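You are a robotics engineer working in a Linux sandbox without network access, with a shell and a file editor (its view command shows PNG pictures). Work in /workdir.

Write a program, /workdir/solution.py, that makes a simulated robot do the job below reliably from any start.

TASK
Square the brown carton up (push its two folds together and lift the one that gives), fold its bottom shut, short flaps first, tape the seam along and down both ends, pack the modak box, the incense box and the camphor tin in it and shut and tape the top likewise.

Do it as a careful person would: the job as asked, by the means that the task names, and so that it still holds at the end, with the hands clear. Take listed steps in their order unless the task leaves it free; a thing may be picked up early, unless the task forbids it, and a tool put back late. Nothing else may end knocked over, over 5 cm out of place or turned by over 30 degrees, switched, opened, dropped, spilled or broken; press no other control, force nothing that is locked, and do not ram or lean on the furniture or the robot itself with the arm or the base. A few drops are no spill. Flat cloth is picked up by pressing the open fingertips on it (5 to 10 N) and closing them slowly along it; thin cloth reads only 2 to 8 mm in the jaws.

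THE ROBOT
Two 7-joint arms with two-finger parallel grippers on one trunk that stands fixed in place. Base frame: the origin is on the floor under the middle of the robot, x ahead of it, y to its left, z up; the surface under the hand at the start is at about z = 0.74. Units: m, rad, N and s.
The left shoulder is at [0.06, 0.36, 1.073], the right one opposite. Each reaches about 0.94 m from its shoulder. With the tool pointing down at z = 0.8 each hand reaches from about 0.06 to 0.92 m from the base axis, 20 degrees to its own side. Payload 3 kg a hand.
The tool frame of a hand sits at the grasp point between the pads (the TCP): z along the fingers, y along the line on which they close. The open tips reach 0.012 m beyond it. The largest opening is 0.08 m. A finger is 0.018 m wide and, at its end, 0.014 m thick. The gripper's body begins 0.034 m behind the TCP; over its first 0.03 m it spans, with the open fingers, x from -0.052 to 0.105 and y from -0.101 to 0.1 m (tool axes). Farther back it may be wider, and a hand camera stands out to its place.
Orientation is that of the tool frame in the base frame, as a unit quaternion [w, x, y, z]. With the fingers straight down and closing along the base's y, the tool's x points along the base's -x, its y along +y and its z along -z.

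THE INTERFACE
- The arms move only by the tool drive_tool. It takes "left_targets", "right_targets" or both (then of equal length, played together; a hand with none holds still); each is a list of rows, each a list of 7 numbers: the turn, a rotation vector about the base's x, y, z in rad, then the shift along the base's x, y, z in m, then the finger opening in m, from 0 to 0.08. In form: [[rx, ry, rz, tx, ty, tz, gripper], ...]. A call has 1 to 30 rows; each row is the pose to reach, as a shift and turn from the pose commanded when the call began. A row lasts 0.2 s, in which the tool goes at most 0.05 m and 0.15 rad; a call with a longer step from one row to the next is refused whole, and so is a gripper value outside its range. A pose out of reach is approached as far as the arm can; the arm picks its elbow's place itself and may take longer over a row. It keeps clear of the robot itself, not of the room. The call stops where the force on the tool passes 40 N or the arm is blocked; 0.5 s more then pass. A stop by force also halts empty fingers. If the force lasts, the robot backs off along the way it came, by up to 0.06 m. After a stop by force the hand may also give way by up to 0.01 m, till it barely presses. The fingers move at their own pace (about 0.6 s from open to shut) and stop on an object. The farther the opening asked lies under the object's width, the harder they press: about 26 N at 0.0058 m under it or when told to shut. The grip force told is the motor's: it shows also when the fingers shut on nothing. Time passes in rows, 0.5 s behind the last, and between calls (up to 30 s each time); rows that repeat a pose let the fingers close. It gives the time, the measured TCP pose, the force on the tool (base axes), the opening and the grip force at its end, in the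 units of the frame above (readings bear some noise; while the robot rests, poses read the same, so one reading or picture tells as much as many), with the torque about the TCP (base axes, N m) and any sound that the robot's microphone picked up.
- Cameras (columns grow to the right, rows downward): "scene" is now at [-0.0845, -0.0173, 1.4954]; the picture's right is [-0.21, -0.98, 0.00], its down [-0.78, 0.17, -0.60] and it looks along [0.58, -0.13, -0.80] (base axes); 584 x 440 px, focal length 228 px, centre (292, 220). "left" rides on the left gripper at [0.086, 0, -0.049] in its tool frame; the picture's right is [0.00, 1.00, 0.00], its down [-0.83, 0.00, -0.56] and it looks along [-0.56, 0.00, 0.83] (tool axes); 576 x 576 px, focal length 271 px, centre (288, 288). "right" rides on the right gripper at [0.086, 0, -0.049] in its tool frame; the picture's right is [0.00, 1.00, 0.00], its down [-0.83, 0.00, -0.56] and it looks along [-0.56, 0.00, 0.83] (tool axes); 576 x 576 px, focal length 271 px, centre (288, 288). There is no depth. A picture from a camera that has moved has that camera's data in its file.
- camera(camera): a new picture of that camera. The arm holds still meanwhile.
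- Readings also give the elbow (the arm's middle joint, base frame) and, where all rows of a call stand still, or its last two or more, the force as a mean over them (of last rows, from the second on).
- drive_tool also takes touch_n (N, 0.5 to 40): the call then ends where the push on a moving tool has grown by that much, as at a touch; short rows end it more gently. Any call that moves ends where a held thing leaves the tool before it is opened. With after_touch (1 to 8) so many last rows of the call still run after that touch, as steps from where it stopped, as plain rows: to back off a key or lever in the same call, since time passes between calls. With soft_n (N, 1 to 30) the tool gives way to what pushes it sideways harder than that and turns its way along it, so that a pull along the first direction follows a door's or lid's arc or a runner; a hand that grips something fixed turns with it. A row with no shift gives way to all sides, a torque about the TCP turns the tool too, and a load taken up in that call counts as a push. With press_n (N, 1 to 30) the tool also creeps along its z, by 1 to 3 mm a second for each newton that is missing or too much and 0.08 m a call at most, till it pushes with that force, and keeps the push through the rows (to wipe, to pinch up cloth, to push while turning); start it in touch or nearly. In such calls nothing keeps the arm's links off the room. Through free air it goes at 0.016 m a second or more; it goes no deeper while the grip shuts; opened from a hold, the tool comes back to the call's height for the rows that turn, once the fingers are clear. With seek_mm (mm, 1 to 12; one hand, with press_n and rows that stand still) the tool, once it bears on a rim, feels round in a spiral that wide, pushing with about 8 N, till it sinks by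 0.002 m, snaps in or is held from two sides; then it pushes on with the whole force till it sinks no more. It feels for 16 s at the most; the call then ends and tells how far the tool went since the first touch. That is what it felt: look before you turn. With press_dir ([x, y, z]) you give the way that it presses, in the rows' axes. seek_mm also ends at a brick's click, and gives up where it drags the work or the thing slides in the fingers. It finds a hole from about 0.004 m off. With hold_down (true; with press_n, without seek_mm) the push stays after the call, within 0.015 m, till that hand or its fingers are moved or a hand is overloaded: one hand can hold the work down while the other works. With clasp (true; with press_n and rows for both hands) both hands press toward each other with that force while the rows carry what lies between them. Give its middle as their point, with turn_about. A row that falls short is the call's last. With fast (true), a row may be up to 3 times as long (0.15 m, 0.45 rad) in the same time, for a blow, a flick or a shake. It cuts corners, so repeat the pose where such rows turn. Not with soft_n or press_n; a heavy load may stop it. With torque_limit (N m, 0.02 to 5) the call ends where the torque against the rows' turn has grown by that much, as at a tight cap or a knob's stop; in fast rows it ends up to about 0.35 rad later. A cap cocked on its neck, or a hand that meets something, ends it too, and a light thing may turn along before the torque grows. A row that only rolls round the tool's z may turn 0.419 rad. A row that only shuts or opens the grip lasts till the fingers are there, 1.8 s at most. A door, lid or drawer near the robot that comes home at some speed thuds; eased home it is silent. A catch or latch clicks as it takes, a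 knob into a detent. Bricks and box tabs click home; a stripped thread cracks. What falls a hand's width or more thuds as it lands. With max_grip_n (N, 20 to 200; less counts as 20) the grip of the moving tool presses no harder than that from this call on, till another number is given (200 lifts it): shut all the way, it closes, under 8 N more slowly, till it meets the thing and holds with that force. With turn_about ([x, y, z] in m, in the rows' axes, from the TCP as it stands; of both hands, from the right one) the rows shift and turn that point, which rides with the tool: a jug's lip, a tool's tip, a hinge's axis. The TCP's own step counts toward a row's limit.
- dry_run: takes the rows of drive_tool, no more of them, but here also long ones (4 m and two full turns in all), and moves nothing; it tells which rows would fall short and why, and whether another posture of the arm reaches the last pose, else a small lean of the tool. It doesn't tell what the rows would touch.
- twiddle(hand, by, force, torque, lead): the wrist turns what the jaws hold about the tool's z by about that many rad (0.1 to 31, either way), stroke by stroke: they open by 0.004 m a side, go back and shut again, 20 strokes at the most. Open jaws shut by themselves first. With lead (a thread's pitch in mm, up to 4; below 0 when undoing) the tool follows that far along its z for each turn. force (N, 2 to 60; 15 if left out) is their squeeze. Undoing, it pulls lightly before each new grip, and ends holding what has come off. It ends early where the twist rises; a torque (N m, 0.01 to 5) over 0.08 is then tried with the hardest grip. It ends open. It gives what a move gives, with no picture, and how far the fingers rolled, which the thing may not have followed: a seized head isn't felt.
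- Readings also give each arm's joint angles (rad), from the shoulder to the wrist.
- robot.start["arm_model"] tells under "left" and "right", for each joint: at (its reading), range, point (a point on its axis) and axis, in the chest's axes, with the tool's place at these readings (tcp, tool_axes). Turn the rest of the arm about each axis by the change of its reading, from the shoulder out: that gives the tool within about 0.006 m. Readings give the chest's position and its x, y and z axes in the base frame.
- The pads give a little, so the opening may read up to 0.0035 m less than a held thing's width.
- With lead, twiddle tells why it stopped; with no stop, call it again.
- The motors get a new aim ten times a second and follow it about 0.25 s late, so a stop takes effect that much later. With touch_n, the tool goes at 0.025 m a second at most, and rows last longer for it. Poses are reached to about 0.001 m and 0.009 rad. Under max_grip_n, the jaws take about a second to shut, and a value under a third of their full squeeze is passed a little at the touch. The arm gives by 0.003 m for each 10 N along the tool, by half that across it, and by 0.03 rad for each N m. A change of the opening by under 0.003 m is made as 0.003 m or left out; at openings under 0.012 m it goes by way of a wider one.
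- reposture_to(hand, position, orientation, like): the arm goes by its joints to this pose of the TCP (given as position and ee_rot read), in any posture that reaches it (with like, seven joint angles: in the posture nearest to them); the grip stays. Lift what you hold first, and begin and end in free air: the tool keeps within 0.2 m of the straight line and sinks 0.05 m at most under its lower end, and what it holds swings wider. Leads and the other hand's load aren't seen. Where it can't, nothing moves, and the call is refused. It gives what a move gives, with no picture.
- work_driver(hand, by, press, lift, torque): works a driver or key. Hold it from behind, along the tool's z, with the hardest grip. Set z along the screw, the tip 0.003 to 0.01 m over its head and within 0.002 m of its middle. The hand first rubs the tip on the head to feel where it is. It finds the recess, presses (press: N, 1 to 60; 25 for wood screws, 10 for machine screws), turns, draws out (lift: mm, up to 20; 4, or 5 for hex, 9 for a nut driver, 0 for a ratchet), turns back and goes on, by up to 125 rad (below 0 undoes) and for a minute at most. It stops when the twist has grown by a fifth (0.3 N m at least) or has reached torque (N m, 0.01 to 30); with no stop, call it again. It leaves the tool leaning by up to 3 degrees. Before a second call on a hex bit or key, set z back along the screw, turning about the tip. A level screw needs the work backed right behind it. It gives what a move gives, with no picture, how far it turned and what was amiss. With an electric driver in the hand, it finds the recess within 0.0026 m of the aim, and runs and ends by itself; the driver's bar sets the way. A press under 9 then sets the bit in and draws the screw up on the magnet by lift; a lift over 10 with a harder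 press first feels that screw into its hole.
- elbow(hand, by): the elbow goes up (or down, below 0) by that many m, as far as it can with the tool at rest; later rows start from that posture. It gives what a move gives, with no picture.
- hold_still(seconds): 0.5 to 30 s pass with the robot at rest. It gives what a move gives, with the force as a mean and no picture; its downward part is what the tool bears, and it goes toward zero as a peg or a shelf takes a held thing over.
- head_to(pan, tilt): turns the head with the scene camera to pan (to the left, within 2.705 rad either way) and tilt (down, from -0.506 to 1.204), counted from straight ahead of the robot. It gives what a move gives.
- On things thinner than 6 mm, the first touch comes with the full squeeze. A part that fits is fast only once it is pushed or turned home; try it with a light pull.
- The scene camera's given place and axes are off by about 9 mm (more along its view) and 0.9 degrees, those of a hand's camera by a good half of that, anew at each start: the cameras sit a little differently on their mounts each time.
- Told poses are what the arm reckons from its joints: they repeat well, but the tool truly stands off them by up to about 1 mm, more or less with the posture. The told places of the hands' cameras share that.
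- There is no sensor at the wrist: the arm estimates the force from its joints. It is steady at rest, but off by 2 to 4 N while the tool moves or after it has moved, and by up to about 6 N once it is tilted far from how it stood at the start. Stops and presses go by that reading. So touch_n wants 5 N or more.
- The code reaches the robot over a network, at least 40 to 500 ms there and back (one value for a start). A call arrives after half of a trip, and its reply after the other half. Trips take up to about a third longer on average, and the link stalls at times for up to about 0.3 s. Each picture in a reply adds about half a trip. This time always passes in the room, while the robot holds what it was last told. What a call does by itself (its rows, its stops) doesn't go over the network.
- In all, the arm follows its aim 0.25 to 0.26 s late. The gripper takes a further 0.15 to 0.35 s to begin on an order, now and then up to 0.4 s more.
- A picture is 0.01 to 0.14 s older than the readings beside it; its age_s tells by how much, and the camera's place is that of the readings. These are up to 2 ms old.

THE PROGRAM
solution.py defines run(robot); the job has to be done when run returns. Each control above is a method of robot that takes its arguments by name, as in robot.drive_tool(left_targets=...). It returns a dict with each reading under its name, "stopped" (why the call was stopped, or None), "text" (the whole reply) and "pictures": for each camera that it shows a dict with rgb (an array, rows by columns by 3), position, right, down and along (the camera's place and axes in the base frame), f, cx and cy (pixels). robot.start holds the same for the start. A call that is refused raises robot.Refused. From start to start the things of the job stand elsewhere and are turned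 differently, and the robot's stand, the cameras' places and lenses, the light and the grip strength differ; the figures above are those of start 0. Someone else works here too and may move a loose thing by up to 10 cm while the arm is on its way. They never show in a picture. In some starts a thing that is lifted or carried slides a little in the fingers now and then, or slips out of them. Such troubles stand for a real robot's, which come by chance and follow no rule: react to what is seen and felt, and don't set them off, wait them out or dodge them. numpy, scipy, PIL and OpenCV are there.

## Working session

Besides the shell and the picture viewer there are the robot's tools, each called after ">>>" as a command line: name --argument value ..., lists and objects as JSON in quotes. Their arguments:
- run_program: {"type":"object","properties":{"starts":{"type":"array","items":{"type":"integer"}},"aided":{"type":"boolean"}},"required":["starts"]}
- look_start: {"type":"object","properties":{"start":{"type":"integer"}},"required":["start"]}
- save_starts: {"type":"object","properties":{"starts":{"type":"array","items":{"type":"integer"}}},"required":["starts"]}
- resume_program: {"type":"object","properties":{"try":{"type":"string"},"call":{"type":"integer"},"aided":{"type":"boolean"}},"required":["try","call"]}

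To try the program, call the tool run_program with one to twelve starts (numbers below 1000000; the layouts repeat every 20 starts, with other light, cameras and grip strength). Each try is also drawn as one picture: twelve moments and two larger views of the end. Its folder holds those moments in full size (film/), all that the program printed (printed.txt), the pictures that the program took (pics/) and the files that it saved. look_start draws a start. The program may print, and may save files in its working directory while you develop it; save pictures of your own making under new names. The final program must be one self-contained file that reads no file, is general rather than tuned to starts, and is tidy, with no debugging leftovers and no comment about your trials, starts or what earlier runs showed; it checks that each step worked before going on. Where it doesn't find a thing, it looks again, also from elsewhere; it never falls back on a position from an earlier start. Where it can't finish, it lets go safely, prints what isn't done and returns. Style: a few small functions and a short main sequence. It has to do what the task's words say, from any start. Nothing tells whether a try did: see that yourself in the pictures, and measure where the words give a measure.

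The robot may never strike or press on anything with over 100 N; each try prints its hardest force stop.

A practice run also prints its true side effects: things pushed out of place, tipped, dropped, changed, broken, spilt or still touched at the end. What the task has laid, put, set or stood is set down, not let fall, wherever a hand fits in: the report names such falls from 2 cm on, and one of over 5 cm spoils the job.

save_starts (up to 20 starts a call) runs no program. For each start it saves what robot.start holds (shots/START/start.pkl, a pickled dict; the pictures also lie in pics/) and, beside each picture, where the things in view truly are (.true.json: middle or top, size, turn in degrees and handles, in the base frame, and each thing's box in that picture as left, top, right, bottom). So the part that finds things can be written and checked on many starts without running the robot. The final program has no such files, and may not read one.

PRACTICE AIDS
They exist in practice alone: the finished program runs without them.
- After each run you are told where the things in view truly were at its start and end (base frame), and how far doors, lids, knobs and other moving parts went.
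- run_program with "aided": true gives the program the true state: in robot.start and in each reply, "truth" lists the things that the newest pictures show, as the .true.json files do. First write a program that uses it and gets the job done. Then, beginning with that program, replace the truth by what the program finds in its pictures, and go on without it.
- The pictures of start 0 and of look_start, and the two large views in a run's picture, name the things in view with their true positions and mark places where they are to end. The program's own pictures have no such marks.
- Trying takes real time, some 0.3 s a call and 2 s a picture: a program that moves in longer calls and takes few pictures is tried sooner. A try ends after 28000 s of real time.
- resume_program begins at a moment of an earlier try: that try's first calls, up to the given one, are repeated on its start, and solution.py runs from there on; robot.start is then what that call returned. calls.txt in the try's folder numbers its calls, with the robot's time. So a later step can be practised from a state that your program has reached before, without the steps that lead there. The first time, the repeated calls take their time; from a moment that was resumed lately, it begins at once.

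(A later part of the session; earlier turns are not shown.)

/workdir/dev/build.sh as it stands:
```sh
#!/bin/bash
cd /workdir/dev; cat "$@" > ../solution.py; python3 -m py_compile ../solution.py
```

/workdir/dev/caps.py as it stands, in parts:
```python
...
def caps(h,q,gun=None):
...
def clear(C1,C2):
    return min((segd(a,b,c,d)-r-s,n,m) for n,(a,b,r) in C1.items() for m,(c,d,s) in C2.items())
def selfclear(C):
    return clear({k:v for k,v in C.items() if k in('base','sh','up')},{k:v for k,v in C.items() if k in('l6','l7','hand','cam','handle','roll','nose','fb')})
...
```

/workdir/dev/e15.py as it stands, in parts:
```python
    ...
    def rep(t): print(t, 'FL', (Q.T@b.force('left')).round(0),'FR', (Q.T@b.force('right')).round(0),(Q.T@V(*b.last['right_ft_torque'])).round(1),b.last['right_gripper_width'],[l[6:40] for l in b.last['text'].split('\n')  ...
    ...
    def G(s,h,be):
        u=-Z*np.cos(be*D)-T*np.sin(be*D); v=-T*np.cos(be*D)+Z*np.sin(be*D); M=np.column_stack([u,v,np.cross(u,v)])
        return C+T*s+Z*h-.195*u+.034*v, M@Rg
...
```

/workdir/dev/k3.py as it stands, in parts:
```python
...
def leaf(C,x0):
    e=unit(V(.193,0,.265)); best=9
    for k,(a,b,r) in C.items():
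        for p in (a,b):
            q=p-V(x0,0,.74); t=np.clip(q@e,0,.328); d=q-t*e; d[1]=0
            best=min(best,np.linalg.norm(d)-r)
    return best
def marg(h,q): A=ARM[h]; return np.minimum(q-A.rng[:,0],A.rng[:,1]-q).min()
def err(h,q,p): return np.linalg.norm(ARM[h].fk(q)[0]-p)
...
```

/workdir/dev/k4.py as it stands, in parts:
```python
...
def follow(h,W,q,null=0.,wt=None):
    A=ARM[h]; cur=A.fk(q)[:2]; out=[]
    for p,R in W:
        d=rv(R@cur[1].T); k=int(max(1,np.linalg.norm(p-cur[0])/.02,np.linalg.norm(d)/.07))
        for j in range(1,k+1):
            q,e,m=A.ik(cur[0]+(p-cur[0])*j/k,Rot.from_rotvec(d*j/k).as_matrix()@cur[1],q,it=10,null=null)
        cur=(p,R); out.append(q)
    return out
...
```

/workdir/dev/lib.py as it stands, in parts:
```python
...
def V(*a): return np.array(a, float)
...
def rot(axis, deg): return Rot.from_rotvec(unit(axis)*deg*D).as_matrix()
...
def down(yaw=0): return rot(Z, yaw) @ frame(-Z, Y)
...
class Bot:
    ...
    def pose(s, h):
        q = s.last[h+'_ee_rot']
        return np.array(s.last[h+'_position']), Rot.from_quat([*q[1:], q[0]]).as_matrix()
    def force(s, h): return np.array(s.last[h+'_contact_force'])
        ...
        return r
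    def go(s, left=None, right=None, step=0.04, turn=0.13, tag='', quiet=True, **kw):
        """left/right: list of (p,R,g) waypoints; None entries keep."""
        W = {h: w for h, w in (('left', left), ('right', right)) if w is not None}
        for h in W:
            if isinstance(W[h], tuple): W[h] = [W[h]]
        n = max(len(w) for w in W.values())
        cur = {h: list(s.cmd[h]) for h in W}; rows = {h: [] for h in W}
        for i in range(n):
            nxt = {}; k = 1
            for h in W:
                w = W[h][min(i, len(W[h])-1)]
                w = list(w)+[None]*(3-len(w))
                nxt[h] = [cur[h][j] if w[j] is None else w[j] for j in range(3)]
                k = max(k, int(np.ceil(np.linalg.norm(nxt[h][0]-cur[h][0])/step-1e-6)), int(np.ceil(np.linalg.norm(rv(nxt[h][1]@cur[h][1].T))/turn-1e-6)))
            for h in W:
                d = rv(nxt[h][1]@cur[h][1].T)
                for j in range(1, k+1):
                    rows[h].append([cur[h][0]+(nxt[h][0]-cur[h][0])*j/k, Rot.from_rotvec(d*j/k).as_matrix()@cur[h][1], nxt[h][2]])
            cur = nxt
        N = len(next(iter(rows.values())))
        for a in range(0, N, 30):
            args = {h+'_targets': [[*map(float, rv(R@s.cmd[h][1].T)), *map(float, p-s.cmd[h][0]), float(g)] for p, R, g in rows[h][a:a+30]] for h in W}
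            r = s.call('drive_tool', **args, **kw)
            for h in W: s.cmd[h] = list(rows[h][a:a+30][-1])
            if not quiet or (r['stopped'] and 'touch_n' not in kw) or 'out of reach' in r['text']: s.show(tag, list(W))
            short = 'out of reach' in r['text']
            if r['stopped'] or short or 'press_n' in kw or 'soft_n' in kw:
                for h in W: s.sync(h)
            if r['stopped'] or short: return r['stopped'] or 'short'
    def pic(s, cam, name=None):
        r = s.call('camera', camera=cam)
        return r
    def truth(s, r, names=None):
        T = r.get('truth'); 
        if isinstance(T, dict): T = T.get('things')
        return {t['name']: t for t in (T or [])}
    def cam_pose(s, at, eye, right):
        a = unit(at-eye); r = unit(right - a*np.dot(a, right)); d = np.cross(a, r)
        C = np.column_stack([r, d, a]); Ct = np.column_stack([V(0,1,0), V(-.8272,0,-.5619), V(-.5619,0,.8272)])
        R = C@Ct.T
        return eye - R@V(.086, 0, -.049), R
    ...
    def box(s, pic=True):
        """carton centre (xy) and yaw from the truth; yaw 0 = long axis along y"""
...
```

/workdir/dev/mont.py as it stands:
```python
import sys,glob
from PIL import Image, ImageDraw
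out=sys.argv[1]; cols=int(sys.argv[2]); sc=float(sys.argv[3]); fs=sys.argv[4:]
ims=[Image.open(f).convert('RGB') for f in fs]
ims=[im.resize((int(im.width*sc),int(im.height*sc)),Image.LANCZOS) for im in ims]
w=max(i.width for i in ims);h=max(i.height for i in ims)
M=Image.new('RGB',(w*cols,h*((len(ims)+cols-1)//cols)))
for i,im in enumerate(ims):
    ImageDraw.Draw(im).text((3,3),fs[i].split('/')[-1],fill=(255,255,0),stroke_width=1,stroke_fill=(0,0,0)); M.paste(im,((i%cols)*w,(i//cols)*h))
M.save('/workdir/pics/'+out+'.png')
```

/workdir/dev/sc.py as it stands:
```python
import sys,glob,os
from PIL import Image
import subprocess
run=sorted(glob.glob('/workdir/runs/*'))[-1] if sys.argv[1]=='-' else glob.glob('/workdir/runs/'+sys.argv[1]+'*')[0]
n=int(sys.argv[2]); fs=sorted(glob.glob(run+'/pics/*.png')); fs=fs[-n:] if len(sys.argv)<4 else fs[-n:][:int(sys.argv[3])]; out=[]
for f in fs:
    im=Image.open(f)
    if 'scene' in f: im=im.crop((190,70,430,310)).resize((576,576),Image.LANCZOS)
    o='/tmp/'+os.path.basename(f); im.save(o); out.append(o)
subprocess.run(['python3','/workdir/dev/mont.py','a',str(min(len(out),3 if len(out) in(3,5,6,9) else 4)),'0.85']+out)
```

```bash
cd /workdir/dev; python - <<'EOF'
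s=open('lib.py').read()
s=s.replace("def go(s, left=None, right=None, step=0.04, turn=0.13, tag='', quiet=True, **kw):","def go(s, left=None, right=None, step=0.04, turn=0.13, tag='', quiet=True, about=np.zeros(3), **kw):")
s=s.replace("rows[h].append([cur[h][0]+(nxt[h][0]-cur[h][0])*j/k, Rot.from_rotvec(d*j/k).as_matrix()@cur[h][1], nxt[h][2]])",
"Rj=Rot.from_rotvec(d*j/k).as_matrix()@cur[h][1]; rows[h].append([(cur[h][0]+cur[h][1]@about)*(1-j/k)+(nxt[h][0]+nxt[h][1]@about)*j/k-Rj@about, Rj, nxt[h][2]])")
open('lib.py','w').write(s)
EOF
head -9 e14.py > e15.py; cat >> e15.py <<'EOF'
    ab=Rg.T@V(.195,-.034,0)
    def g(L,step=.005): b.go(right=L,step=step,about=ab)
    b.go(left=(b.cmd['left'][0]-V(0,0,.007),)); rep('hold')
    g([G(.09,.011,44)],.012); rep('tilt')
    g([G(.1033+.0115*np.sin(a*D),.0115*np.cos(a*D),44) for a in (0,30,60,90)],.004); rep('corner')
    for h in (-.01,-.03,-.048): g([G(.112,h,44)]); rep(h)
    b.pic('scene')
    for be in (38,32,26,20):
        g([G(.112,-.048,be)]); rep(be)
    b.pic('scene')
    g([G(.125,-.048,25)]); rep('off')
    g([G(.16,-.04,25)]); rep('off'); b.pic('scene')
    g([G(.2,.1,10)],.03)
    p,R=b.pose('left'); b.go(left=[(p+V(0,0,.06),),(p+V(-.02,.2,.1),)]); b.pic('scene')
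EOF
./build.sh lib.py e15.py
```

```text
(no output)
```

>>> resume_program --try "028_start15" --call 120 --aided true

```text
start 15: the program ran to its end; ended at 306 s after 18 calls; force stops 0; side effects: tape gun is still touched; picture: runs/030_start15/film.png
truly, at the start (base frame, m): modak box middle [0.37, 0.11, 0.76], turned -90.0 degrees; brown carton inside top [0.417, -0.13, 0.813], turned -90.0 degrees; incense box middle [0.47, 0.11, 0.755], turned -90.0 degrees; camphor tin middle [0.57, 0.11, 0.757], turned -90.0 degrees; carton leaflet middle [0.76, -0.18, 0.873], turned -90.0 degrees; brown carton back top flap middle [0.543, -0.27, 0.751], turned to 0.0 degrees (shut 90.0, open 0.0); brown carton back wall middle [0.46, -0.27, 0.751], turned to 178.0 degrees (shut 90.0, open 0.0); brown carton front top flap middle [0.543, -0.13, 0.742], turned to 0.0 degrees (shut 90.0, open 0.0); red tape gun middle [0.47, -0.5, 0.769], turned 10.0 degrees; brown carton left top flap middle [0.539, -0.1, 0.748], turned to 0.0 degrees (shut 90.0, open 0.0); brown carton back bottom flap middle [0.376, -0.27, 0.751], turned to 0.0 degrees (shut 90.0, open 0.0); brown carton left wall middle [0.46, -0.1, 0.748], turned to 2.0 degrees (shut 90.0, open 0.0); brown carton front bottom flap middle [0.376, -0.13, 0.742], turned to 0.0 degrees (shut 90.0, open 0.0); brown carton left bottom flap middle [0.38, -0.1, 0.748], turned to 0.0 degrees (shut 90.0, open 0.0)
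truly, at the end (base frame, m): brown carton middle [0.358, -0.119, 0.859], turned -123.0 degrees; modak box middle [0.37, 0.11, 0.76], turned -90.0 degrees; brown carton inside top [0.418, -0.159, 0.901], turned -123.0 degrees; incense box middle [0.47, 0.11, 0.755], turned -90.0 degrees; camphor tin middle [0.57, 0.11, 0.757], turned -90.0 degrees; red tape gun middle [0.322, -0.305, 1.151], turned 59.0 degrees; brown carton left bottom flap middle [0.454, -0.103, 0.903], turned to 90.0 degrees (shut 90.0, open 0.0); brown carton front bottom flap middle [0.388, -0.139, 0.907], turned to 90.3 degrees (shut 90.0, open 0.0); brown carton left wall middle [0.474, -0.073, 0.859], turned to 90.1 degrees (shut 90.0, open 0.0); brown carton back bottom flap middle [0.448, -0.178, 0.907], turned to 90.2 degrees (shut 90.0, open 0.0); brown carton right bottom flap middle [0.382, -0.214, 0.903], turned to 90.0 degrees (shut 90.0, open 0.0); brown carton front top flap middle [0.359, -0.12, 0.775], turned to 1.3 degrees (shut 90.0, open 0.0); brown carton left top flap middle [0.474, -0.073, 0.779], turned to -1.1 degrees (shut 90.0, open 0.0); brown carton right wall middle [0.362, -0.244, 0.859], turned to 90.1 degrees (shut 90.0, open 0.0); brown carton right top flap middle [0.363, -0.243, 0.779], turned to 1.1 degrees (shut 90.0, open 0.0)
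truly, parts that move: brown carton back top flap turns from 90 (shut) to 0 (open) degrees: 0 at the start, 0 to 0 on the way, 0 at the end; brown carton back wall turns from 90 (shut) to 0 (open) degrees: 178 at the start, 178 to 178 on the way, 178 at the end; brown carton front top flap turns from 90 (shut) to 0 (open) degrees: 0 at the start, 0 to 1.6 on the way, 1.3 at the end; brown carton left top flap turns from 90 (shut) to 0 (open) degrees: 0 at the start, -1.2 to 0 on the way, -1.1 at the end; brown carton back bottom flap turns from 90 (shut) to 0 (open) degrees: 0 at the start, 0 to 90.3 on the way, 90.2 at the end; brown carton left wall turns from 90 (shut) to 0 (open) degrees: 2 at the start, 2 to 90.1 on the way, 90.1 at the end; brown carton front bottom flap turns from 90 (shut) to 0 (open) degrees: 0 at the start, 0 to 90.3 on the way, 90.3 at the end; brown carton left bottom flap turns from 90 (shut) to 0 (open) degrees: 0 at the start, 0 to 90 on the way, 90 at the end
hold FL [-1.  1. 19.] FR [-1.  2. 10.] [-0.3 -0.1  0. ] 0.022 [][90, 90] None None
tilt FL [-2.  1. 20.] FR [-3. -1.  4.] [ 0.7  0.  -0.1] 0.022 [' rip'][90, 90] None None
corner FL [-2.  1. 20.] FR [-3. -1. -5.] [-0.6  0.1 -0.3] 0.022 [][90, 90] None None
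-0.01 FL [-2.  1. 20.] FR [-2. -4. -6.] [-0.9  0.1 -0.1] 0.022 [' rip'][90, 90] None None
-0.03 FL [-2.  1. 20.] FR [-3. -4. -5.] [-0.9 -0.  -0. ] 0.022 [' rip'][90, 90] None None
-0.048 FL [-2.  0. 19.] FR [-3. -4. -4.] [-0.9 -0.1 -0.2] 0.022 [' rip'][90, 90] None None
38 FL [-1.  1. 19.] FR [-3. -7. -3.] [-0.9  0.1 -0.2] 0.022 [' snap'][90, 90] None None
32 FL [-1.  1. 19.] FR [ -3. -11.   2.] [-1.2  0.  -0. ] 0.022 [][90, 90] None None
26 FL [-1.  1. 19.] FR [ -4. -14.  10.] [-1.2  0.  -0.1] 0.0227 [][90, 90] None None
20 FL [-1.  1. 18.] FR [ -2. -15.  16.] [-1.2 -0.2 -0.1] 0.0234 [][90, 90] None None
off FL [-2.  1. 20.] FR [-4. -0. -5.] [-0.4 -0.  -0. ] 0.022 [][90, 90] None None
off FL [-2.  1. 20.] FR [-3.  0. -6.] [-0.3  0.1 -0.1] 0.022 [][90, 90] None None
```

```bash
cd /workdir/dev; python sc.py - 4
```

```text
(no output)
```

View /workdir/pics/a.png

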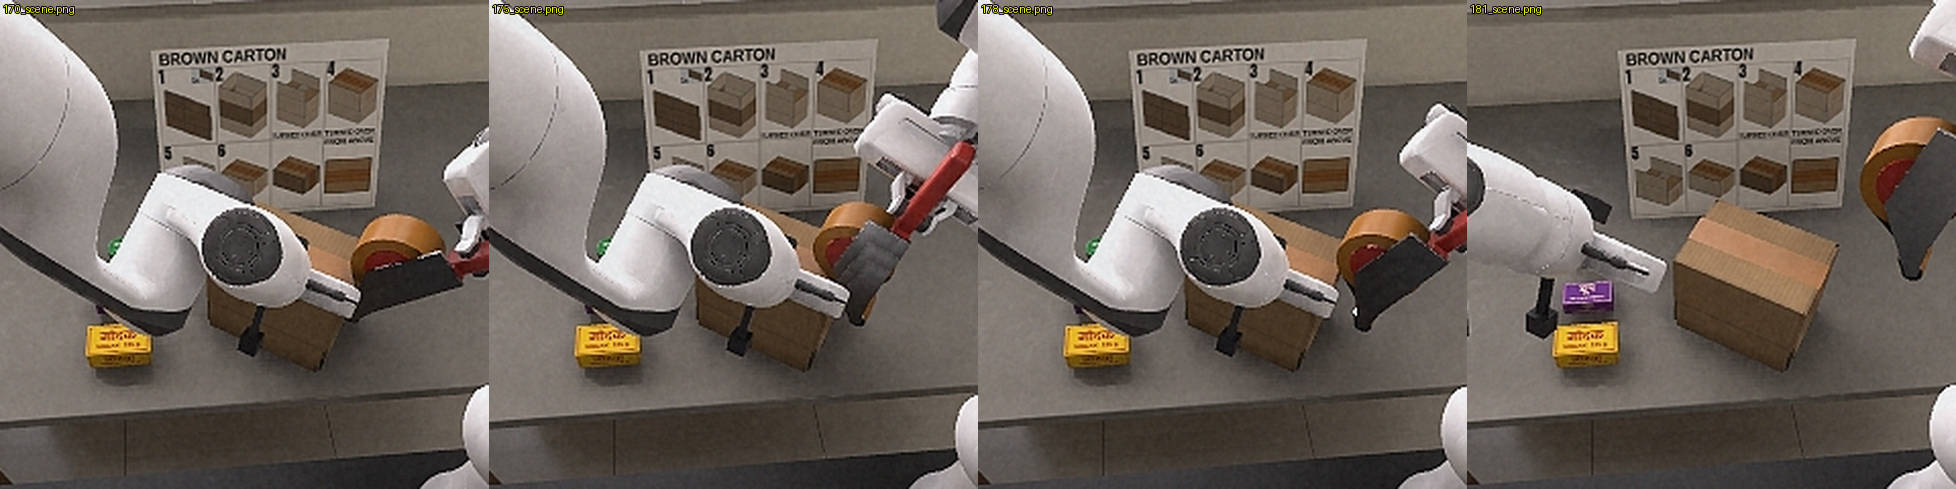

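```bash
cd /workdir/dev; tail -1 ../runs/030_start15/calls.txt; head -9 e14.py > e16.py; cat >> e16.py <<'EOF'
    G0=rot(Z,10); pg=V(.381,-.533,.769)+.04*G0@X
    b.go(right=[(V(.42,-.5,1.15),),(pg+V(0,0,.2),G0@Rg),(pg+V(0,0,.02),)]); b.go(right=(pg+V(0,0,.001),),step=.005); b.go(right=(None,None,.06)); b.go(right=(pg+V(0,0,.25),))
    b.go(right=b.cam_pose(C+T*.1-Z*.05,C+T*.25+Z*.06,np.cross(Z,T))); b.pic('right')
    b.go(right=(V(.42,-.55,1.1),down(0)))
    b.go(left=[(V(.45,.15,1.1),down(-60)),b.cam_pose(C-T*.1-Z*.05,C-T*.25+Z*.06,-np.cross(Z,T))]); b.pic('left'); b.pic('scene'); rep('')
EOF
./build.sh lib.py e16.py
```

```text
138 305.5 s camera
```

>>> resume_program --try "030_start15" --call 138 --aided true

```text
start 15: the program ran to its end; ended at 338 s after 10 calls; force stops 0; side effects: none; picture: runs/031_start15/film.png
truly, at the start (base frame, m): modak box middle [0.37, 0.11, 0.76], turned -90.0 degrees; brown carton inside top [0.417, -0.13, 0.813], turned -90.0 degrees; incense box middle [0.47, 0.11, 0.755], turned -90.0 degrees; camphor tin middle [0.57, 0.11, 0.757], turned -90.0 degrees; carton leaflet middle [0.76, -0.18, 0.873], turned -90.0 degrees; brown carton back top flap middle [0.543, -0.27, 0.751], turned to 0.0 degrees (shut 90.0, open 0.0); brown carton back wall middle [0.46, -0.27, 0.751], turned to 178.0 degrees (shut 90.0, open 0.0); brown carton front top flap middle [0.543, -0.13, 0.742], turned to 0.0 degrees (shut 90.0, open 0.0); red tape gun middle [0.47, -0.5, 0.769], turned 10.0 degrees; brown carton left top flap middle [0.539, -0.1, 0.748], turned to 0.0 degrees (shut 90.0, open 0.0); brown carton back bottom flap middle [0.376, -0.27, 0.751], turned to 0.0 degrees (shut 90.0, open 0.0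); brown carton left wall middle [0.46, -0.1, 0.748], turned to 2.0 degrees (shut 90.0, open 0.0); brown carton front bottom flap middle [0.376, -0.13, 0.742], turned to 0.0 degrees (shut 90.0, open 0.0); brown carton left bottom flap middle [0.38, -0.1, 0.748], turned to 0.0 degrees (shut 90.0, open 0.0)
truly, at the end (base frame, m): brown carton middle [0.358, -0.119, 0.859], turned -123.0 degrees; modak box middle [0.37, 0.11, 0.76], turned -90.0 degrees; brown carton inside top [0.418, -0.159, 0.901], turned -123.0 degrees; incense box middle [0.47, 0.11, 0.755], turned -90.0 degrees; camphor tin middle [0.57, 0.11, 0.757], turned -90.0 degrees; brown carton left wall middle [0.474, -0.073, 0.859], turned to 90.1 degrees (shut 90.0, open 0.0); brown carton left bottom flap middle [0.454, -0.103, 0.903], turned to 90.0 degrees (shut 90.0, open 0.0); brown carton left top flap middle [0.474, -0.073, 0.779], turned to -1.1 degrees (shut 90.0, open 0.0); brown carton front bottom flap middle [0.388, -0.139, 0.907], turned to 90.3 degrees (shut 90.0, open 0.0); brown carton back bottom flap middle [0.448, -0.178, 0.907], turned to 90.2 degrees (shut 90.0, open 0.0); brown carton back wall middle [0.478, -0.198, 0.859], turned to 89.9 degrees (shut 90.0, open 0.0); brown carton front top flap middle [0.359, -0.12, 0.775], turned to 1.3 degrees (shut 90.0, open 0.0); brown carton back top flap middle [0.478, -0.197, 0.775], turned to 1.3 degrees (shut 90.0, open 0.0); brown carton right bottom flap middle [0.382, -0.214, 0.903], turned to 90.0 degrees (shut 90.0, open 0.0); carton leaflet middle [0.76, -0.18, 0.873], turned -90.0 degrees; brown carton right wall middle [0.362, -0.244, 0.859], turned to 90.1 degrees (shut 90.0, open 0.0)
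truly, parts that move: brown carton back top flap turns from 90 (shut) to 0 (open) degrees: 0 at the start, 0 to 1.3 on the way, 1.3 at the end; brown carton back wall turns from 90 (shut) to 0 (open) degrees: 178 at the start, 89.9 to 178 on the way, 89.9 at the end; brown carton front top flap turns from 90 (shut) to 0 (open) degrees: 0 at the start, 0 to 1.6 on the way, 1.3 at the end; brown carton left top flap turns from 90 (shut) to 0 (open) degrees: 0 at the start, -1.2 to 0 on the way, -1.1 at the end; brown carton back bottom flap turns from 90 (shut) to 0 (open) degrees: 0 at the start, 0 to 90.3 on the way, 90.2 at the end; brown carton left wall turns from 90 (shut) to 0 (open) degrees: 2 at the start, 2 to 90.1 on the way, 90.1 at the end; brown carton front bottom flap turns from 90 (shut) to 0 (open) degrees: 0 at the start, 0 to 90.3 on the way, 90.3 at the end; brown carton left bottom flap turns from 90 (shut) to 0 (open) degrees: 0 at the start, 0 to 90 on the way, 90 at the end
 FL [-1. -2.  1.] FR [-0.  0. -1.] [ 0. -0. -0.] 0.0598 [][90, 90] [0.418, -0.159, 0.901] -123.0
```

```bash
cd /workdir/dev; python sc.py - 3
```

```text
(no output)
```

View /workdir/pics/a.png

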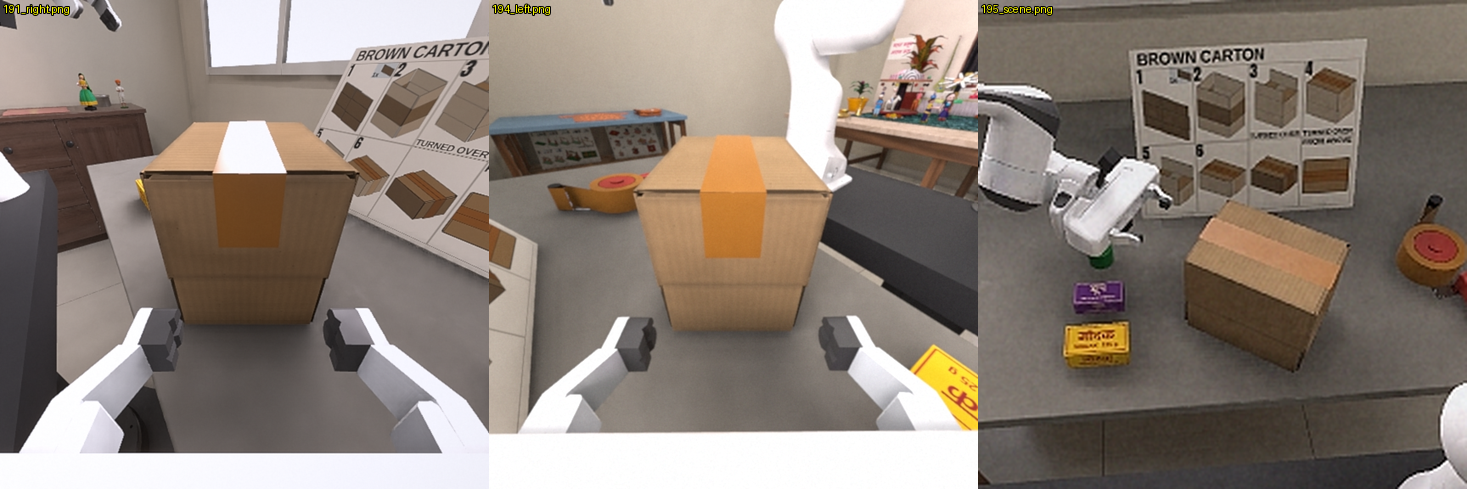

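```bash
cd /workdir/dev; tail -1 ../runs/031_start15/calls.txt; cat > k5.py <<'EOF'
from k3 import *
for c,d in(((.37,-.15),.22),((.37,-.2),.25),((.43,-.24),.28),((.51,-.15),.25)):
  for yaw in (-15,0,15,30):
    Q=rot(Z,yaw); s=''; out={}
    for h,sg,q0 in(('left',1,ql0),('right',-1,qr0)):
        def P(rho,z,lam=35): 
            R=Q@rot(Y,rho)@rot(X,-sg*lam)@down(-sg*90); return V(*c,z)+Q@V(0,sg*.105,0)-R@V(0,0,.012),R
        W=[(V(.45,c[1]+sg*.25,1.05),down(-sg*45)),P(-40,.87),P(0,.9),P(50,.84)]
        o=follow(h,W,q0,.005)[1:]; C=[caps(h,q) for q in o]; out[h]=C
        s+=' %s m %.2f e %.3f self %.3f leaf %.3f low %.3f'%(h[0],min(marg(h,q) for q in o),max(err(h,q,w[0]) for q,w in zip(o,W[1:])),min(selfclear(k) for k in C)[0],min(leaf(k,c[0]+d) for k in C),min(min(a[2],b[2])-r for k in C for n,(a,b,r) in k.items() if n!='base'))
    print(c,yaw,s,'arm %.3f'%min(clear(a,b)[0] for a,b in zip(out['left'],out['right'])))
EOF
python k5.py
```

```text
148 337.7 s camera
(0.37, -0.15) -15  l m 0.00 e 0.037 self 0.157 leaf 0.081 low 0.794 r m 0.00 e 0.097 self 0.045 leaf 0.091 low 0.766 arm 0.181
(0.37, -0.15) 0  l m 0.00 e 0.112 self 0.154 leaf 0.029 low 0.779 r m 0.00 e 0.070 self 0.004 leaf 0.119 low 0.794 arm 0.165
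(0.37, -0.15) 15  l m 0.00 e 0.026 self 0.123 leaf 0.098 low 0.784 r m 0.00 e 0.009 self -0.007 leaf 0.082 low 0.794 arm 0.176
(0.37, -0.15) 30  l m 0.00 e 0.000 self 0.108 leaf 0.163 low 0.794 r m 0.13 e 0.000 self 0.055 leaf 0.045 low 0.794 arm 0.188
(0.37, -0.2) -15  l m 0.00 e 0.053 self 0.144 leaf 0.106 low 0.794 r m 0.00 e 0.123 self 0.012 leaf 0.102 low 0.752 arm 0.186
(0.37, -0.2) 0  l m 0.00 e 0.124 self 0.161 leaf 0.053 low 0.778 r m 0.00 e 0.192 self -0.019 leaf 0.026 low 0.742 arm 0.166
(0.37, -0.2) 15  l m 0.00 e 0.028 self 0.134 leaf 0.120 low 0.784 r m 0.00 e 0.006 self -0.000 leaf 0.106 low 0.794 arm 0.175
(0.37, -0.2) 30  l m 0.18 e 0.000 self 0.124 leaf 0.186 low 0.794 r m 0.15 e 0.000 self 0.063 leaf 0.070 low 0.794 arm 0.183
(0.43, -0.24) -15  l m 0.00 e 0.020 self 0.164 leaf 0.130 low 0.794 r m 0.00 e 0.048 self 0.007 leaf 0.211 low 0.794 arm 0.188
(0.43, -0.24) 0  l m 0.00 e 0.217 self 0.153 leaf 0.062 low 0.802 r m 0.01 e 0.000 self 0.012 leaf 0.172 low 0.794 arm 0.172
(0.43, -0.24) 15  l m 0.00 e 0.079 self 0.156 leaf 0.136 low 0.781 r m 0.17 e 0.000 self 0.070 leaf 0.130 low 0.794 arm 0.163
(0.43, -0.24) 30  l m 0.00 e 0.007 self 0.145 leaf 0.212 low 0.791 r m 0.36 e 0.000 self 0.129 leaf 0.094 low 0.794 arm 0.173
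(0.51, -0.15) -15  l m 0.09 e 0.000 self 0.196 leaf 0.106 low 0.794 r m 0.00 e 0.062 self 0.061 leaf 0.183 low 0.794 arm 0.185
(0.51, -0.15) 0  l m 0.00 e 0.271 self 0.147 leaf 0.036 low 0.816 r m 0.12 e 0.000 self 0.084 leaf 0.145 low 0.794 arm 0.189
(0.51, -0.15) 15  l m 0.00 e 0.137 self 0.166 leaf 0.093 low 0.778 r m 0.36 e 0.000 self 0.132 leaf 0.106 low 0.794 arm 0.159
(0.51, -0.15) 30  l m 0.00 e 0.028 self 0.143 leaf 0.182 low 0.785 r m 0.21 e 0.000 self 0.163 leaf 0.070 low 0.794 arm 0.174
```

```bash
cd /workdir/dev; cat > k5.py <<'EOF'
from k3 import *
spots=(((.37,-.15),.22),((.37,-.2),.25),((.43,-.24),.28),((.51,-.15),.25))
for h,sg,q0,yaws,rs in(('left',1,ql0,(-33,-15,0),(-70,-55)),('right',-1,qr0,(0,15,30),(-45,-30))):
 for yaw in yaws:
  for r0 in rs:
   for lam in(30,50):
    s=''
    for c,d in spots:
        Q=rot(Z,yaw)
        def P(rho,z,x): 
            R=Q@rot(Y,rho)@rot(X,-sg*lam)@down(-sg*90); return V(*c,z)+Q@V(x,sg*.105,0)-R@V(0,0,.012),R
        W=[(V(.45,c[1]+sg*.25,1.05),down(-sg*45)),P(r0,.87,-.025),P(r0+45,.9,0),P(r0+90,.837,.05)]
        o=follow(h,W,q0,.005)[1:]; C=[caps(h,q) for q in o]
        s+=' | m %.2f e %.3f s %.2f lf %.2f lo %.2f'%(min(marg(h,q) for q in o),max(err(h,q,w[0]) for q,w in zip(o,W[1:])),min(selfclear(k) for k in C)[0],min(leaf(k,c[0]+d) for k in C),min(min(a[2],b[2])-r for k in C for n,(a,b,r) in k.items() if n!='base'))
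    print(h[0],yaw,r0,lam,s)
EOF
python k5.py
```

```text
l -33 -70 30  | m 0.00 e 0.028 s 0.13 lf 0.07 lo 0.79 | m 0.00 e 0.021 s 0.14 lf 0.09 lo 0.80 | m 0.00 e 0.016 s 0.16 lf 0.12 lo 0.80 | m 0.00 e 0.173 s 0.14 lf 0.06 lo 0.78
l -33 -70 50  | m 0.00 e 0.003 s 0.13 lf 0.05 lo 0.79 | m 0.00 e 0.000 s 0.19 lf 0.08 lo 0.79 | m 0.18 e 0.000 s 0.16 lf 0.10 lo 0.79 | m 0.00 e 0.000 s 0.19 lf 0.08 lo 0.79
l -33 -55 30  | m 0.00 e 0.084 s 0.13 lf 0.05 lo 0.78 | m 0.00 e 0.300 s 0.15 lf 0.04 lo 0.82 | m 0.00 e 0.049 s 0.14 lf 0.10 lo 0.79 | m 0.00 e 0.019 s 0.15 lf 0.08 lo 0.82
l -33 -55 50  | m 0.00 e 0.000 s 0.20 lf 0.03 lo 0.80 | m 0.00 e 0.000 s 0.20 lf 0.05 lo 0.80 | m 0.00 e 0.000 s 0.18 lf 0.08 lo 0.80 | m 0.02 e 0.001 s 0.14 lf 0.05 lo 0.80
l -15 -70 30  | m 0.00 e 0.122 s 0.13 lf 0.03 lo 0.79 | m 0.00 e 0.144 s 0.15 lf 0.05 lo 0.79 | m 0.00 e 0.229 s 0.15 lf 0.08 lo 0.79 | m 0.00 e 0.256 s 0.15 lf 0.06 lo 0.79
l -15 -70 50  | m 0.00 e 0.281 s 0.02 lf -0.03 lo 0.72 | m 0.00 e 0.034 s 0.14 lf 0.10 lo 0.80 | m 0.00 e 0.034 s 0.16 lf 0.12 lo 0.80 | m 0.00 e 0.015 s 0.16 lf 0.10 lo 0.78
l -15 -55 30  | m 0.00 e 0.225 s 0.14 lf -0.03 lo 0.82 | m 0.00 e 0.242 s 0.15 lf 0.01 lo 0.82 | m 0.00 e 0.212 s 0.15 lf 0.08 lo 0.82 | m 0.00 e 0.240 s 0.15 lf 0.06 lo 0.82
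l -15 -55 50  | m 0.00 e 0.122 s 0.10 lf 0.06 lo 0.77 | m 0.00 e 0.104 s 0.13 lf 0.09 lo 0.78 | m 0.00 e 0.083 s 0.16 lf 0.11 lo 0.77 | m 0.00 e 0.000 s 0.20 lf 0.09 lo 0.80
l 0 -70 30  | m 0.00 e 0.047 s 0.11 lf 0.09 lo 0.79 | m 0.00 e 0.057 s 0.13 lf 0.11 lo 0.79 | m 0.00 e 0.120 s 0.15 lf 0.11 lo 0.79 | m 0.00 e 0.174 s 0.15 lf 0.08 lo 0.79
l 0 -70 50  | m 0.00 e 0.035 s 0.12 lf 0.09 lo 0.78 | m 0.00 e 0.020 s 0.14 lf 0.12 lo 0.79 | m 0.00 e 0.036 s 0.16 lf 0.13 lo 0.79 | m 0.00 e 0.088 s 0.15 lf 0.08 lo 0.78
l 0 -55 30  | m 0.00 e 0.108 s 0.12 lf 0.03 lo 0.80 | m 0.00 e 0.124 s 0.13 lf 0.05 lo 0.80 | m 0.00 e 0.217 s 0.15 lf 0.06 lo 0.82 | m 0.00 e 0.260 s 0.15 lf 0.04 lo 0.82
l 0 -55 50  | m 0.00 e 0.264 s 0.05 lf 0.00 lo 0.75 | m 0.00 e 0.040 s 0.15 lf 0.07 lo 0.78 | m 0.00 e 0.090 s 0.17 lf 0.08 lo 0.78 | m 0.00 e 0.004 s 0.14 lf 0.12 lo 0.80
r 0 -45 30  | m 0.00 e 0.190 s 0.02 lf -0.03 lo 0.76 | m 0.00 e 0.209 s -0.00 lf -0.01 lo 0.76 | m 0.00 e 0.026 s -0.01 lf 0.13 lo 0.80 | m 0.00 e 0.031 s 0.06 lf 0.11 lo 0.80
r 0 -45 50  | m 0.00 e 0.151 s -0.03 lf -0.01 lo 0.75 | m 0.00 e 0.038 s -0.02 lf 0.11 lo 0.79 | m 0.04 e 0.000 s 0.02 lf 0.13 lo 0.79 | m 0.20 e 0.000 s 0.07 lf 0.11 lo 0.79
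r 0 -30 30  | m 0.00 e 0.279 s 0.02 lf -0.01 lo 0.77 | m 0.00 e 0.301 s -0.03 lf -0.01 lo 0.79 | m 0.00 e 0.032 s 0.01 lf 0.10 lo 0.78 | m 0.15 e 0.000 s 0.08 lf 0.07 lo 0.78
r 0 -30 50  | m 0.00 e 0.040 s -0.03 lf 0.07 lo 0.77 | m 0.00 e 0.050 s -0.02 lf 0.10 lo 0.77 | m 0.08 e 0.000 s 0.05 lf 0.12 lo 0.77 | m 0.23 e 0.000 s 0.10 lf 0.10 lo 0.77
r 15 -45 30  | m 0.00 e 0.035 s -0.01 lf 0.05 lo 0.80 | m 0.00 e 0.007 s -0.03 lf 0.08 lo 0.80 | m 0.06 e 0.000 s 0.03 lf 0.10 lo 0.80 | m 0.25 e 0.000 s 0.09 lf 0.08 lo 0.80
r 15 -45 50  | m 0.02 e 0.000 s -0.00 lf 0.05 lo 0.79 | m 0.05 e 0.000 s 0.03 lf 0.08 lo 0.79 | m 0.25 e 0.000 s 0.10 lf 0.10 lo 0.79 | m 0.39 e 0.000 s 0.13 lf 0.08 lo 0.79
r 15 -30 30  | m 0.00 e 0.046 s -0.01 lf 0.01 lo 0.78 | m 0.00 e 0.042 s -0.00 lf 0.03 lo 0.78 | m 0.11 e 0.000 s 0.06 lf 0.05 lo 0.78 | m 0.16 e 0.000 s 0.13 lf 0.03 lo 0.78
r 15 -30 50  | m 0.03 e 0.000 s 0.04 lf 0.01 lo 0.77 | m 0.09 e 0.000 s 0.05 lf 0.04 lo 0.77 | m 0.30 e 0.000 s 0.12 lf 0.06 lo 0.77 | m 0.37 e 0.000 s 0.16 lf 0.04 lo 0.77
r 30 -45 30  | m 0.03 e 0.000 s 0.01 lf 0.03 lo 0.80 | m 0.05 e 0.000 s 0.02 lf 0.06 lo 0.80 | m 0.25 e 0.000 s 0.09 lf 0.08 lo 0.80 | m 0.08 e 0.000 s 0.14 lf 0.06 lo 0.80
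r 30 -45 50  | m 0.21 e 0.000 s 0.08 lf 0.01 lo 0.79 | m 0.26 e 0.000 s 0.10 lf 0.03 lo 0.79 | m 0.48 e 0.000 s 0.15 lf 0.06 lo 0.79 | m 0.23 e 0.000 s 0.17 lf 0.03 lo 0.79
r 30 -30 30  | m 0.06 e 0.000 s 0.05 lf -0.02 lo 0.78 | m 0.09 e 0.000 s 0.05 lf 0.00 lo 0.78 | m 0.28 e 0.000 s 0.12 lf 0.03 lo 0.78 | m 0.00 e 0.052 s 0.16 lf -0.00 lo 0.78
r 30 -30 50  | m 0.25 e 0.000 s 0.11 lf -0.03 lo 0.77 | m 0.30 e 0.000 s 0.12 lf -0.01 lo 0.77 | m 0.43 e 0.000 s 0.16 lf 0.02 lo 0.77 | m 0.08 e 0.000 s 0.17 lf -0.01 lo 0.77
```

```bash
cd /workdir/dev; cat > k5.py <<'EOF'
from k3 import *
spots=(((.37,-.15),.22),((.37,-.2),.25),((.43,-.24),.28),((.51,-.15),.25))
for h,sg,q0 in(('left',1,ql0),('right',-1,qr0)):
 for way in(1,-1):
  for y0 in ((-270,90) if h=='left' else (-90,270)):
   for yaw in (0,15):
    s=''
    for c,d in spots:
        Q=rot(Z,yaw)
        def P(rho,z): 
            R=Q@rot(Y,way*rho)@rot(X,-sg*(90-50*np.cos(rho*D)))@down(sg*90); return V(*c,z)+Q@V(0,sg*.105,0)-R@V(0,0,.012),R
        W=[(V(.45,c[1]+sg*.25,1.05),down(y0*k)) for k in(.33,.66,.9)]+[P(0,.83),P(0,.92)]+[P(r,.92) for r in range(20,181,20)]+[P(180,.82)]
        o=follow(h,W,q0,.005)[3:]; C=[caps(h,q) for q in o]
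        A=ARM[h]; M=np.min([np.minimum(q-A.rng[:,0],A.rng[:,1]-q) for q in o],0)
        s+=' | m %.2f j%d e %.3f s %.2f lf %.2f lo %.2f'%(M.min(),M.argmin()+1,max(err(h,q,w[0]) for q,w in zip(o,W[3:])),min(selfclear(k) for k in C)[0],min(leaf(k,c[0]+d) for k in C),min(min(a[2],b[2])-r for k in C for n,(a,b,r) in k.items() if n!='base'))
    print(h[0],way,y0,yaw,s)
EOF
python k5.py
```

```text
l 1 -270 0  | m 0.00 j1 e 0.104 s 0.10 lf 0.16 lo 0.80 | m 0.00 j5 e 0.017 s 0.16 lf 0.19 lo 0.80 | m 0.00 j2 e 0.071 s 0.15 lf 0.22 lo 0.80 | m 0.00 j2 e 0.020 s 0.15 lf 0.19 lo 0.80
l 1 -270 15  | m 0.00 j1 e 0.199 s 0.05 lf 0.16 lo 0.80 | m 0.00 j2 e 0.203 s 0.08 lf 0.23 lo 0.80 | m 0.00 j2 e 0.180 s 0.15 lf 0.25 lo 0.80 | m 0.00 j2 e 0.115 s 0.14 lf 0.23 lo 0.80
l 1 90 0  | m 0.00 j5 e 0.029 s 0.16 lf 0.17 lo 0.80 | m 0.00 j5 e 0.034 s 0.18 lf 0.19 lo 0.80 | m 0.00 j5 e 0.033 s 0.20 lf 0.21 lo 0.80 | m 0.00 j5 e 0.015 s 0.20 lf 0.19 lo 0.80
l 1 90 15  | m 0.00 j5 e 0.047 s 0.14 lf 0.20 lo 0.80 | m 0.00 j2 e 0.168 s 0.10 lf 0.23 lo 0.82 | m 0.00 j2 e 0.205 s 0.15 lf 0.23 lo 0.82 | m 0.00 j5 e 0.040 s 0.18 lf 0.22 lo 0.80
l -1 -270 0  | m 0.00 j1 e 0.361 s -0.01 lf 0.16 lo 0.69 | m 0.00 j1 e 0.355 s 0.00 lf 0.19 lo 0.66 | m 0.00 j2 e 0.440 s 0.04 lf 0.22 lo 0.76 | m 0.00 j2 e 0.462 s -0.00 lf 0.20 lo 0.75
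l -1 -270 15  | m 0.00 j1 e 0.318 s 0.02 lf 0.15 lo 0.70 | m 0.00 j2 e 0.337 s 0.04 lf 0.21 lo 0.76 | m 0.00 j2 e 0.398 s 0.04 lf 0.24 lo 0.77 | m 0.00 j2 e 0.406 s 0.04 lf 0.23 lo 0.75
l -1 90 0  | m 0.08 j5 e 0.000 s 0.17 lf 0.17 lo 0.80 | m 0.00 j5 e 0.001 s 0.17 lf 0.19 lo 0.80 | m 0.08 j5 e 0.000 s 0.19 lf 0.22 lo 0.80 | m 0.45 j5 e 0.000 s 0.20 lf 0.19 lo 0.80
l -1 90 15  | m 0.00 j5 e 0.045 s 0.15 lf 0.20 lo 0.80 | m 0.00 j2 e 0.057 s 0.15 lf 0.23 lo 0.80 | m 0.00 j6 e 0.226 s 0.13 lf 0.25 lo 0.73 | m 0.00 j5 e 0.003 s 0.18 lf 0.23 lo 0.80
r 1 -90 0  | m 0.00 j4 e 0.021 s 0.07 lf 0.17 lo 0.80 | m 0.00 j4 e 0.005 s 0.08 lf 0.19 lo 0.80 | m 0.00 j7 e 0.003 s 0.12 lf 0.22 lo 0.80 | m 0.00 j7 e 0.003 s 0.19 lf 0.20 lo 0.80
r 1 -90 15  | m 0.00 j7 e 0.002 s 0.12 lf 0.12 lo 0.80 | m 0.00 j7 e 0.001 s 0.12 lf 0.14 lo 0.81 | m 0.00 j7 e 0.001 s 0.17 lf 0.16 lo 0.81 | m 0.00 j7 e 0.002 s 0.21 lf 0.14 lo 0.80
r 1 270 0  | m 0.00 j2 e 0.099 s -0.02 lf 0.17 lo 0.80 | m 0.00 j2 e 0.083 s 0.02 lf 0.19 lo 0.80 | m 0.00 j2 e 0.029 s 0.06 lf 0.22 lo 0.80 | m 0.00 j2 e 0.015 s 0.11 lf 0.19 lo 0.80
r 1 270 15  | m 0.00 j2 e 0.031 s 0.05 lf 0.12 lo 0.80 | m 0.00 j2 e 0.039 s 0.06 lf 0.14 lo 0.80 | m 0.00 j2 e 0.042 s 0.12 lf 0.17 lo 0.80 | m 0.00 j2 e 0.031 s 0.14 lf 0.14 lo 0.80
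r -1 -90 0  | m 0.00 j4 e 0.021 s 0.05 lf 0.17 lo 0.80 | m 0.00 j4 e 0.019 s 0.05 lf 0.19 lo 0.80 | m 0.20 j4 e 0.000 s 0.12 lf 0.22 lo 0.80 | m 0.39 j4 e 0.000 s 0.19 lf 0.19 lo 0.80
r -1 -90 15  | m 0.16 j4 e 0.000 s 0.11 lf 0.12 lo 0.80 | m 0.19 j4 e 0.000 s 0.11 lf 0.14 lo 0.80 | m 0.41 j4 e 0.000 s 0.19 lf 0.16 lo 0.80 | m 0.58 j4 e 0.000 s 0.21 lf 0.14 lo 0.80
r -1 270 0  | m 0.00 j2 e 0.374 s -0.10 lf 0.17 lo 0.67 | m 0.00 j2 e 0.364 s -0.10 lf 0.20 lo 0.67 | m 0.00 j2 e 0.373 s -0.10 lf 0.22 lo 0.66 | m 0.00 j1 e 0.559 s -0.10 lf 0.19 lo 0.65
r -1 270 15  | m 0.00 j2 e 0.358 s -0.10 lf 0.13 lo 0.67 | m 0.00 j2 e 0.349 s -0.10 lf 0.16 lo 0.66 | m 0.00 j1 e 0.400 s -0.10 lf 0.19 lo 0.63 | m 0.00 j1 e 0.479 s -0.09 lf 0.16 lo 0.63
```

```bash
cd /workdir/dev; cat > e17.py <<'EOF'
def run(robot):
    b = Bot(robot)
    def rep(t): print(t, 'FL', (Q.T@b.force('left')).round(0),'FR', (Q.T@b.force('right')).round(0),np.round(b.last['left_joint angles'],1),np.round(b.last['right_joint angles'],1),end=''); T=b.truth(b.last); t=T.get('brown carton',{}); print(t.get('centre'),t.get('yaw'),t.get('tilt'))
    C=V(.418,-.159,.907); Q=rot(Z,-33)
    def P(x,y,h,R,g=None): return C+Q@V(x,y,h)-Q@R@V(0,0,.012),Q@R,g   # fingertip
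    A=down(0)
    b.go(left=[(V(.45,.15,1.1),down(-30)),P(0,0,.07,A,.08)]); b.go(left=P(0,0,-.002,A),step=.01); rep('press')
    C=V(.48,-.16,.907); Q=rot(Z,5)
    b.go(left=P(0,0,-.002,A),step=.015,turn=.08); rep('drag')
    b.go(left=[P(0,0,.07,A),P(0,.2,.12,A)],step=.03)
    c,yaw=b.box(); print(c,yaw); Q=rot(Z,yaw)
    def H(sg,rho,z,d):
        tau=50*np.cos(rho*D); R=Q@rot(Y,-rho)@rot(X,-sg*(90-tau))@down(sg*90)
        return V(c[0],c[1],z)+Q@V(0,sg*(.1033+d+.008*abs(np.sin(tau*D))),0)-R@V(0,0,.012),R,.06
    def to(L,**k): return b.go(left=[H(1,*a) for a in L],right=[H(-1,*a) for a in L],**k)
    to([(0,.98,.06),(0,.832,.02)]); rep('near')
    for d in(.002,0,-.002): to([(0,.832,d)],step=.005); rep(d)
    to([(0,.9,-.002)],step=.015); rep('up'); b.pic('scene')
    for r in(45,90,135,180):
        to([(a,.9,-.002) for a in np.linspace(r-45,r,7)[1:]],step=.015); b.pic('scene'); rep(r)
    to([(180,.825,-.002)],step=.012); rep('low')
    to([(180,.814,-.002)],step=.004); rep('down')
    to([(180,.814,.004),(180,.83,.02),(180,.98,.06)],step=.02); b.pic('scene'); rep('free')
EOF
./build.sh lib.py e17.py
```

```text
(no output)
```

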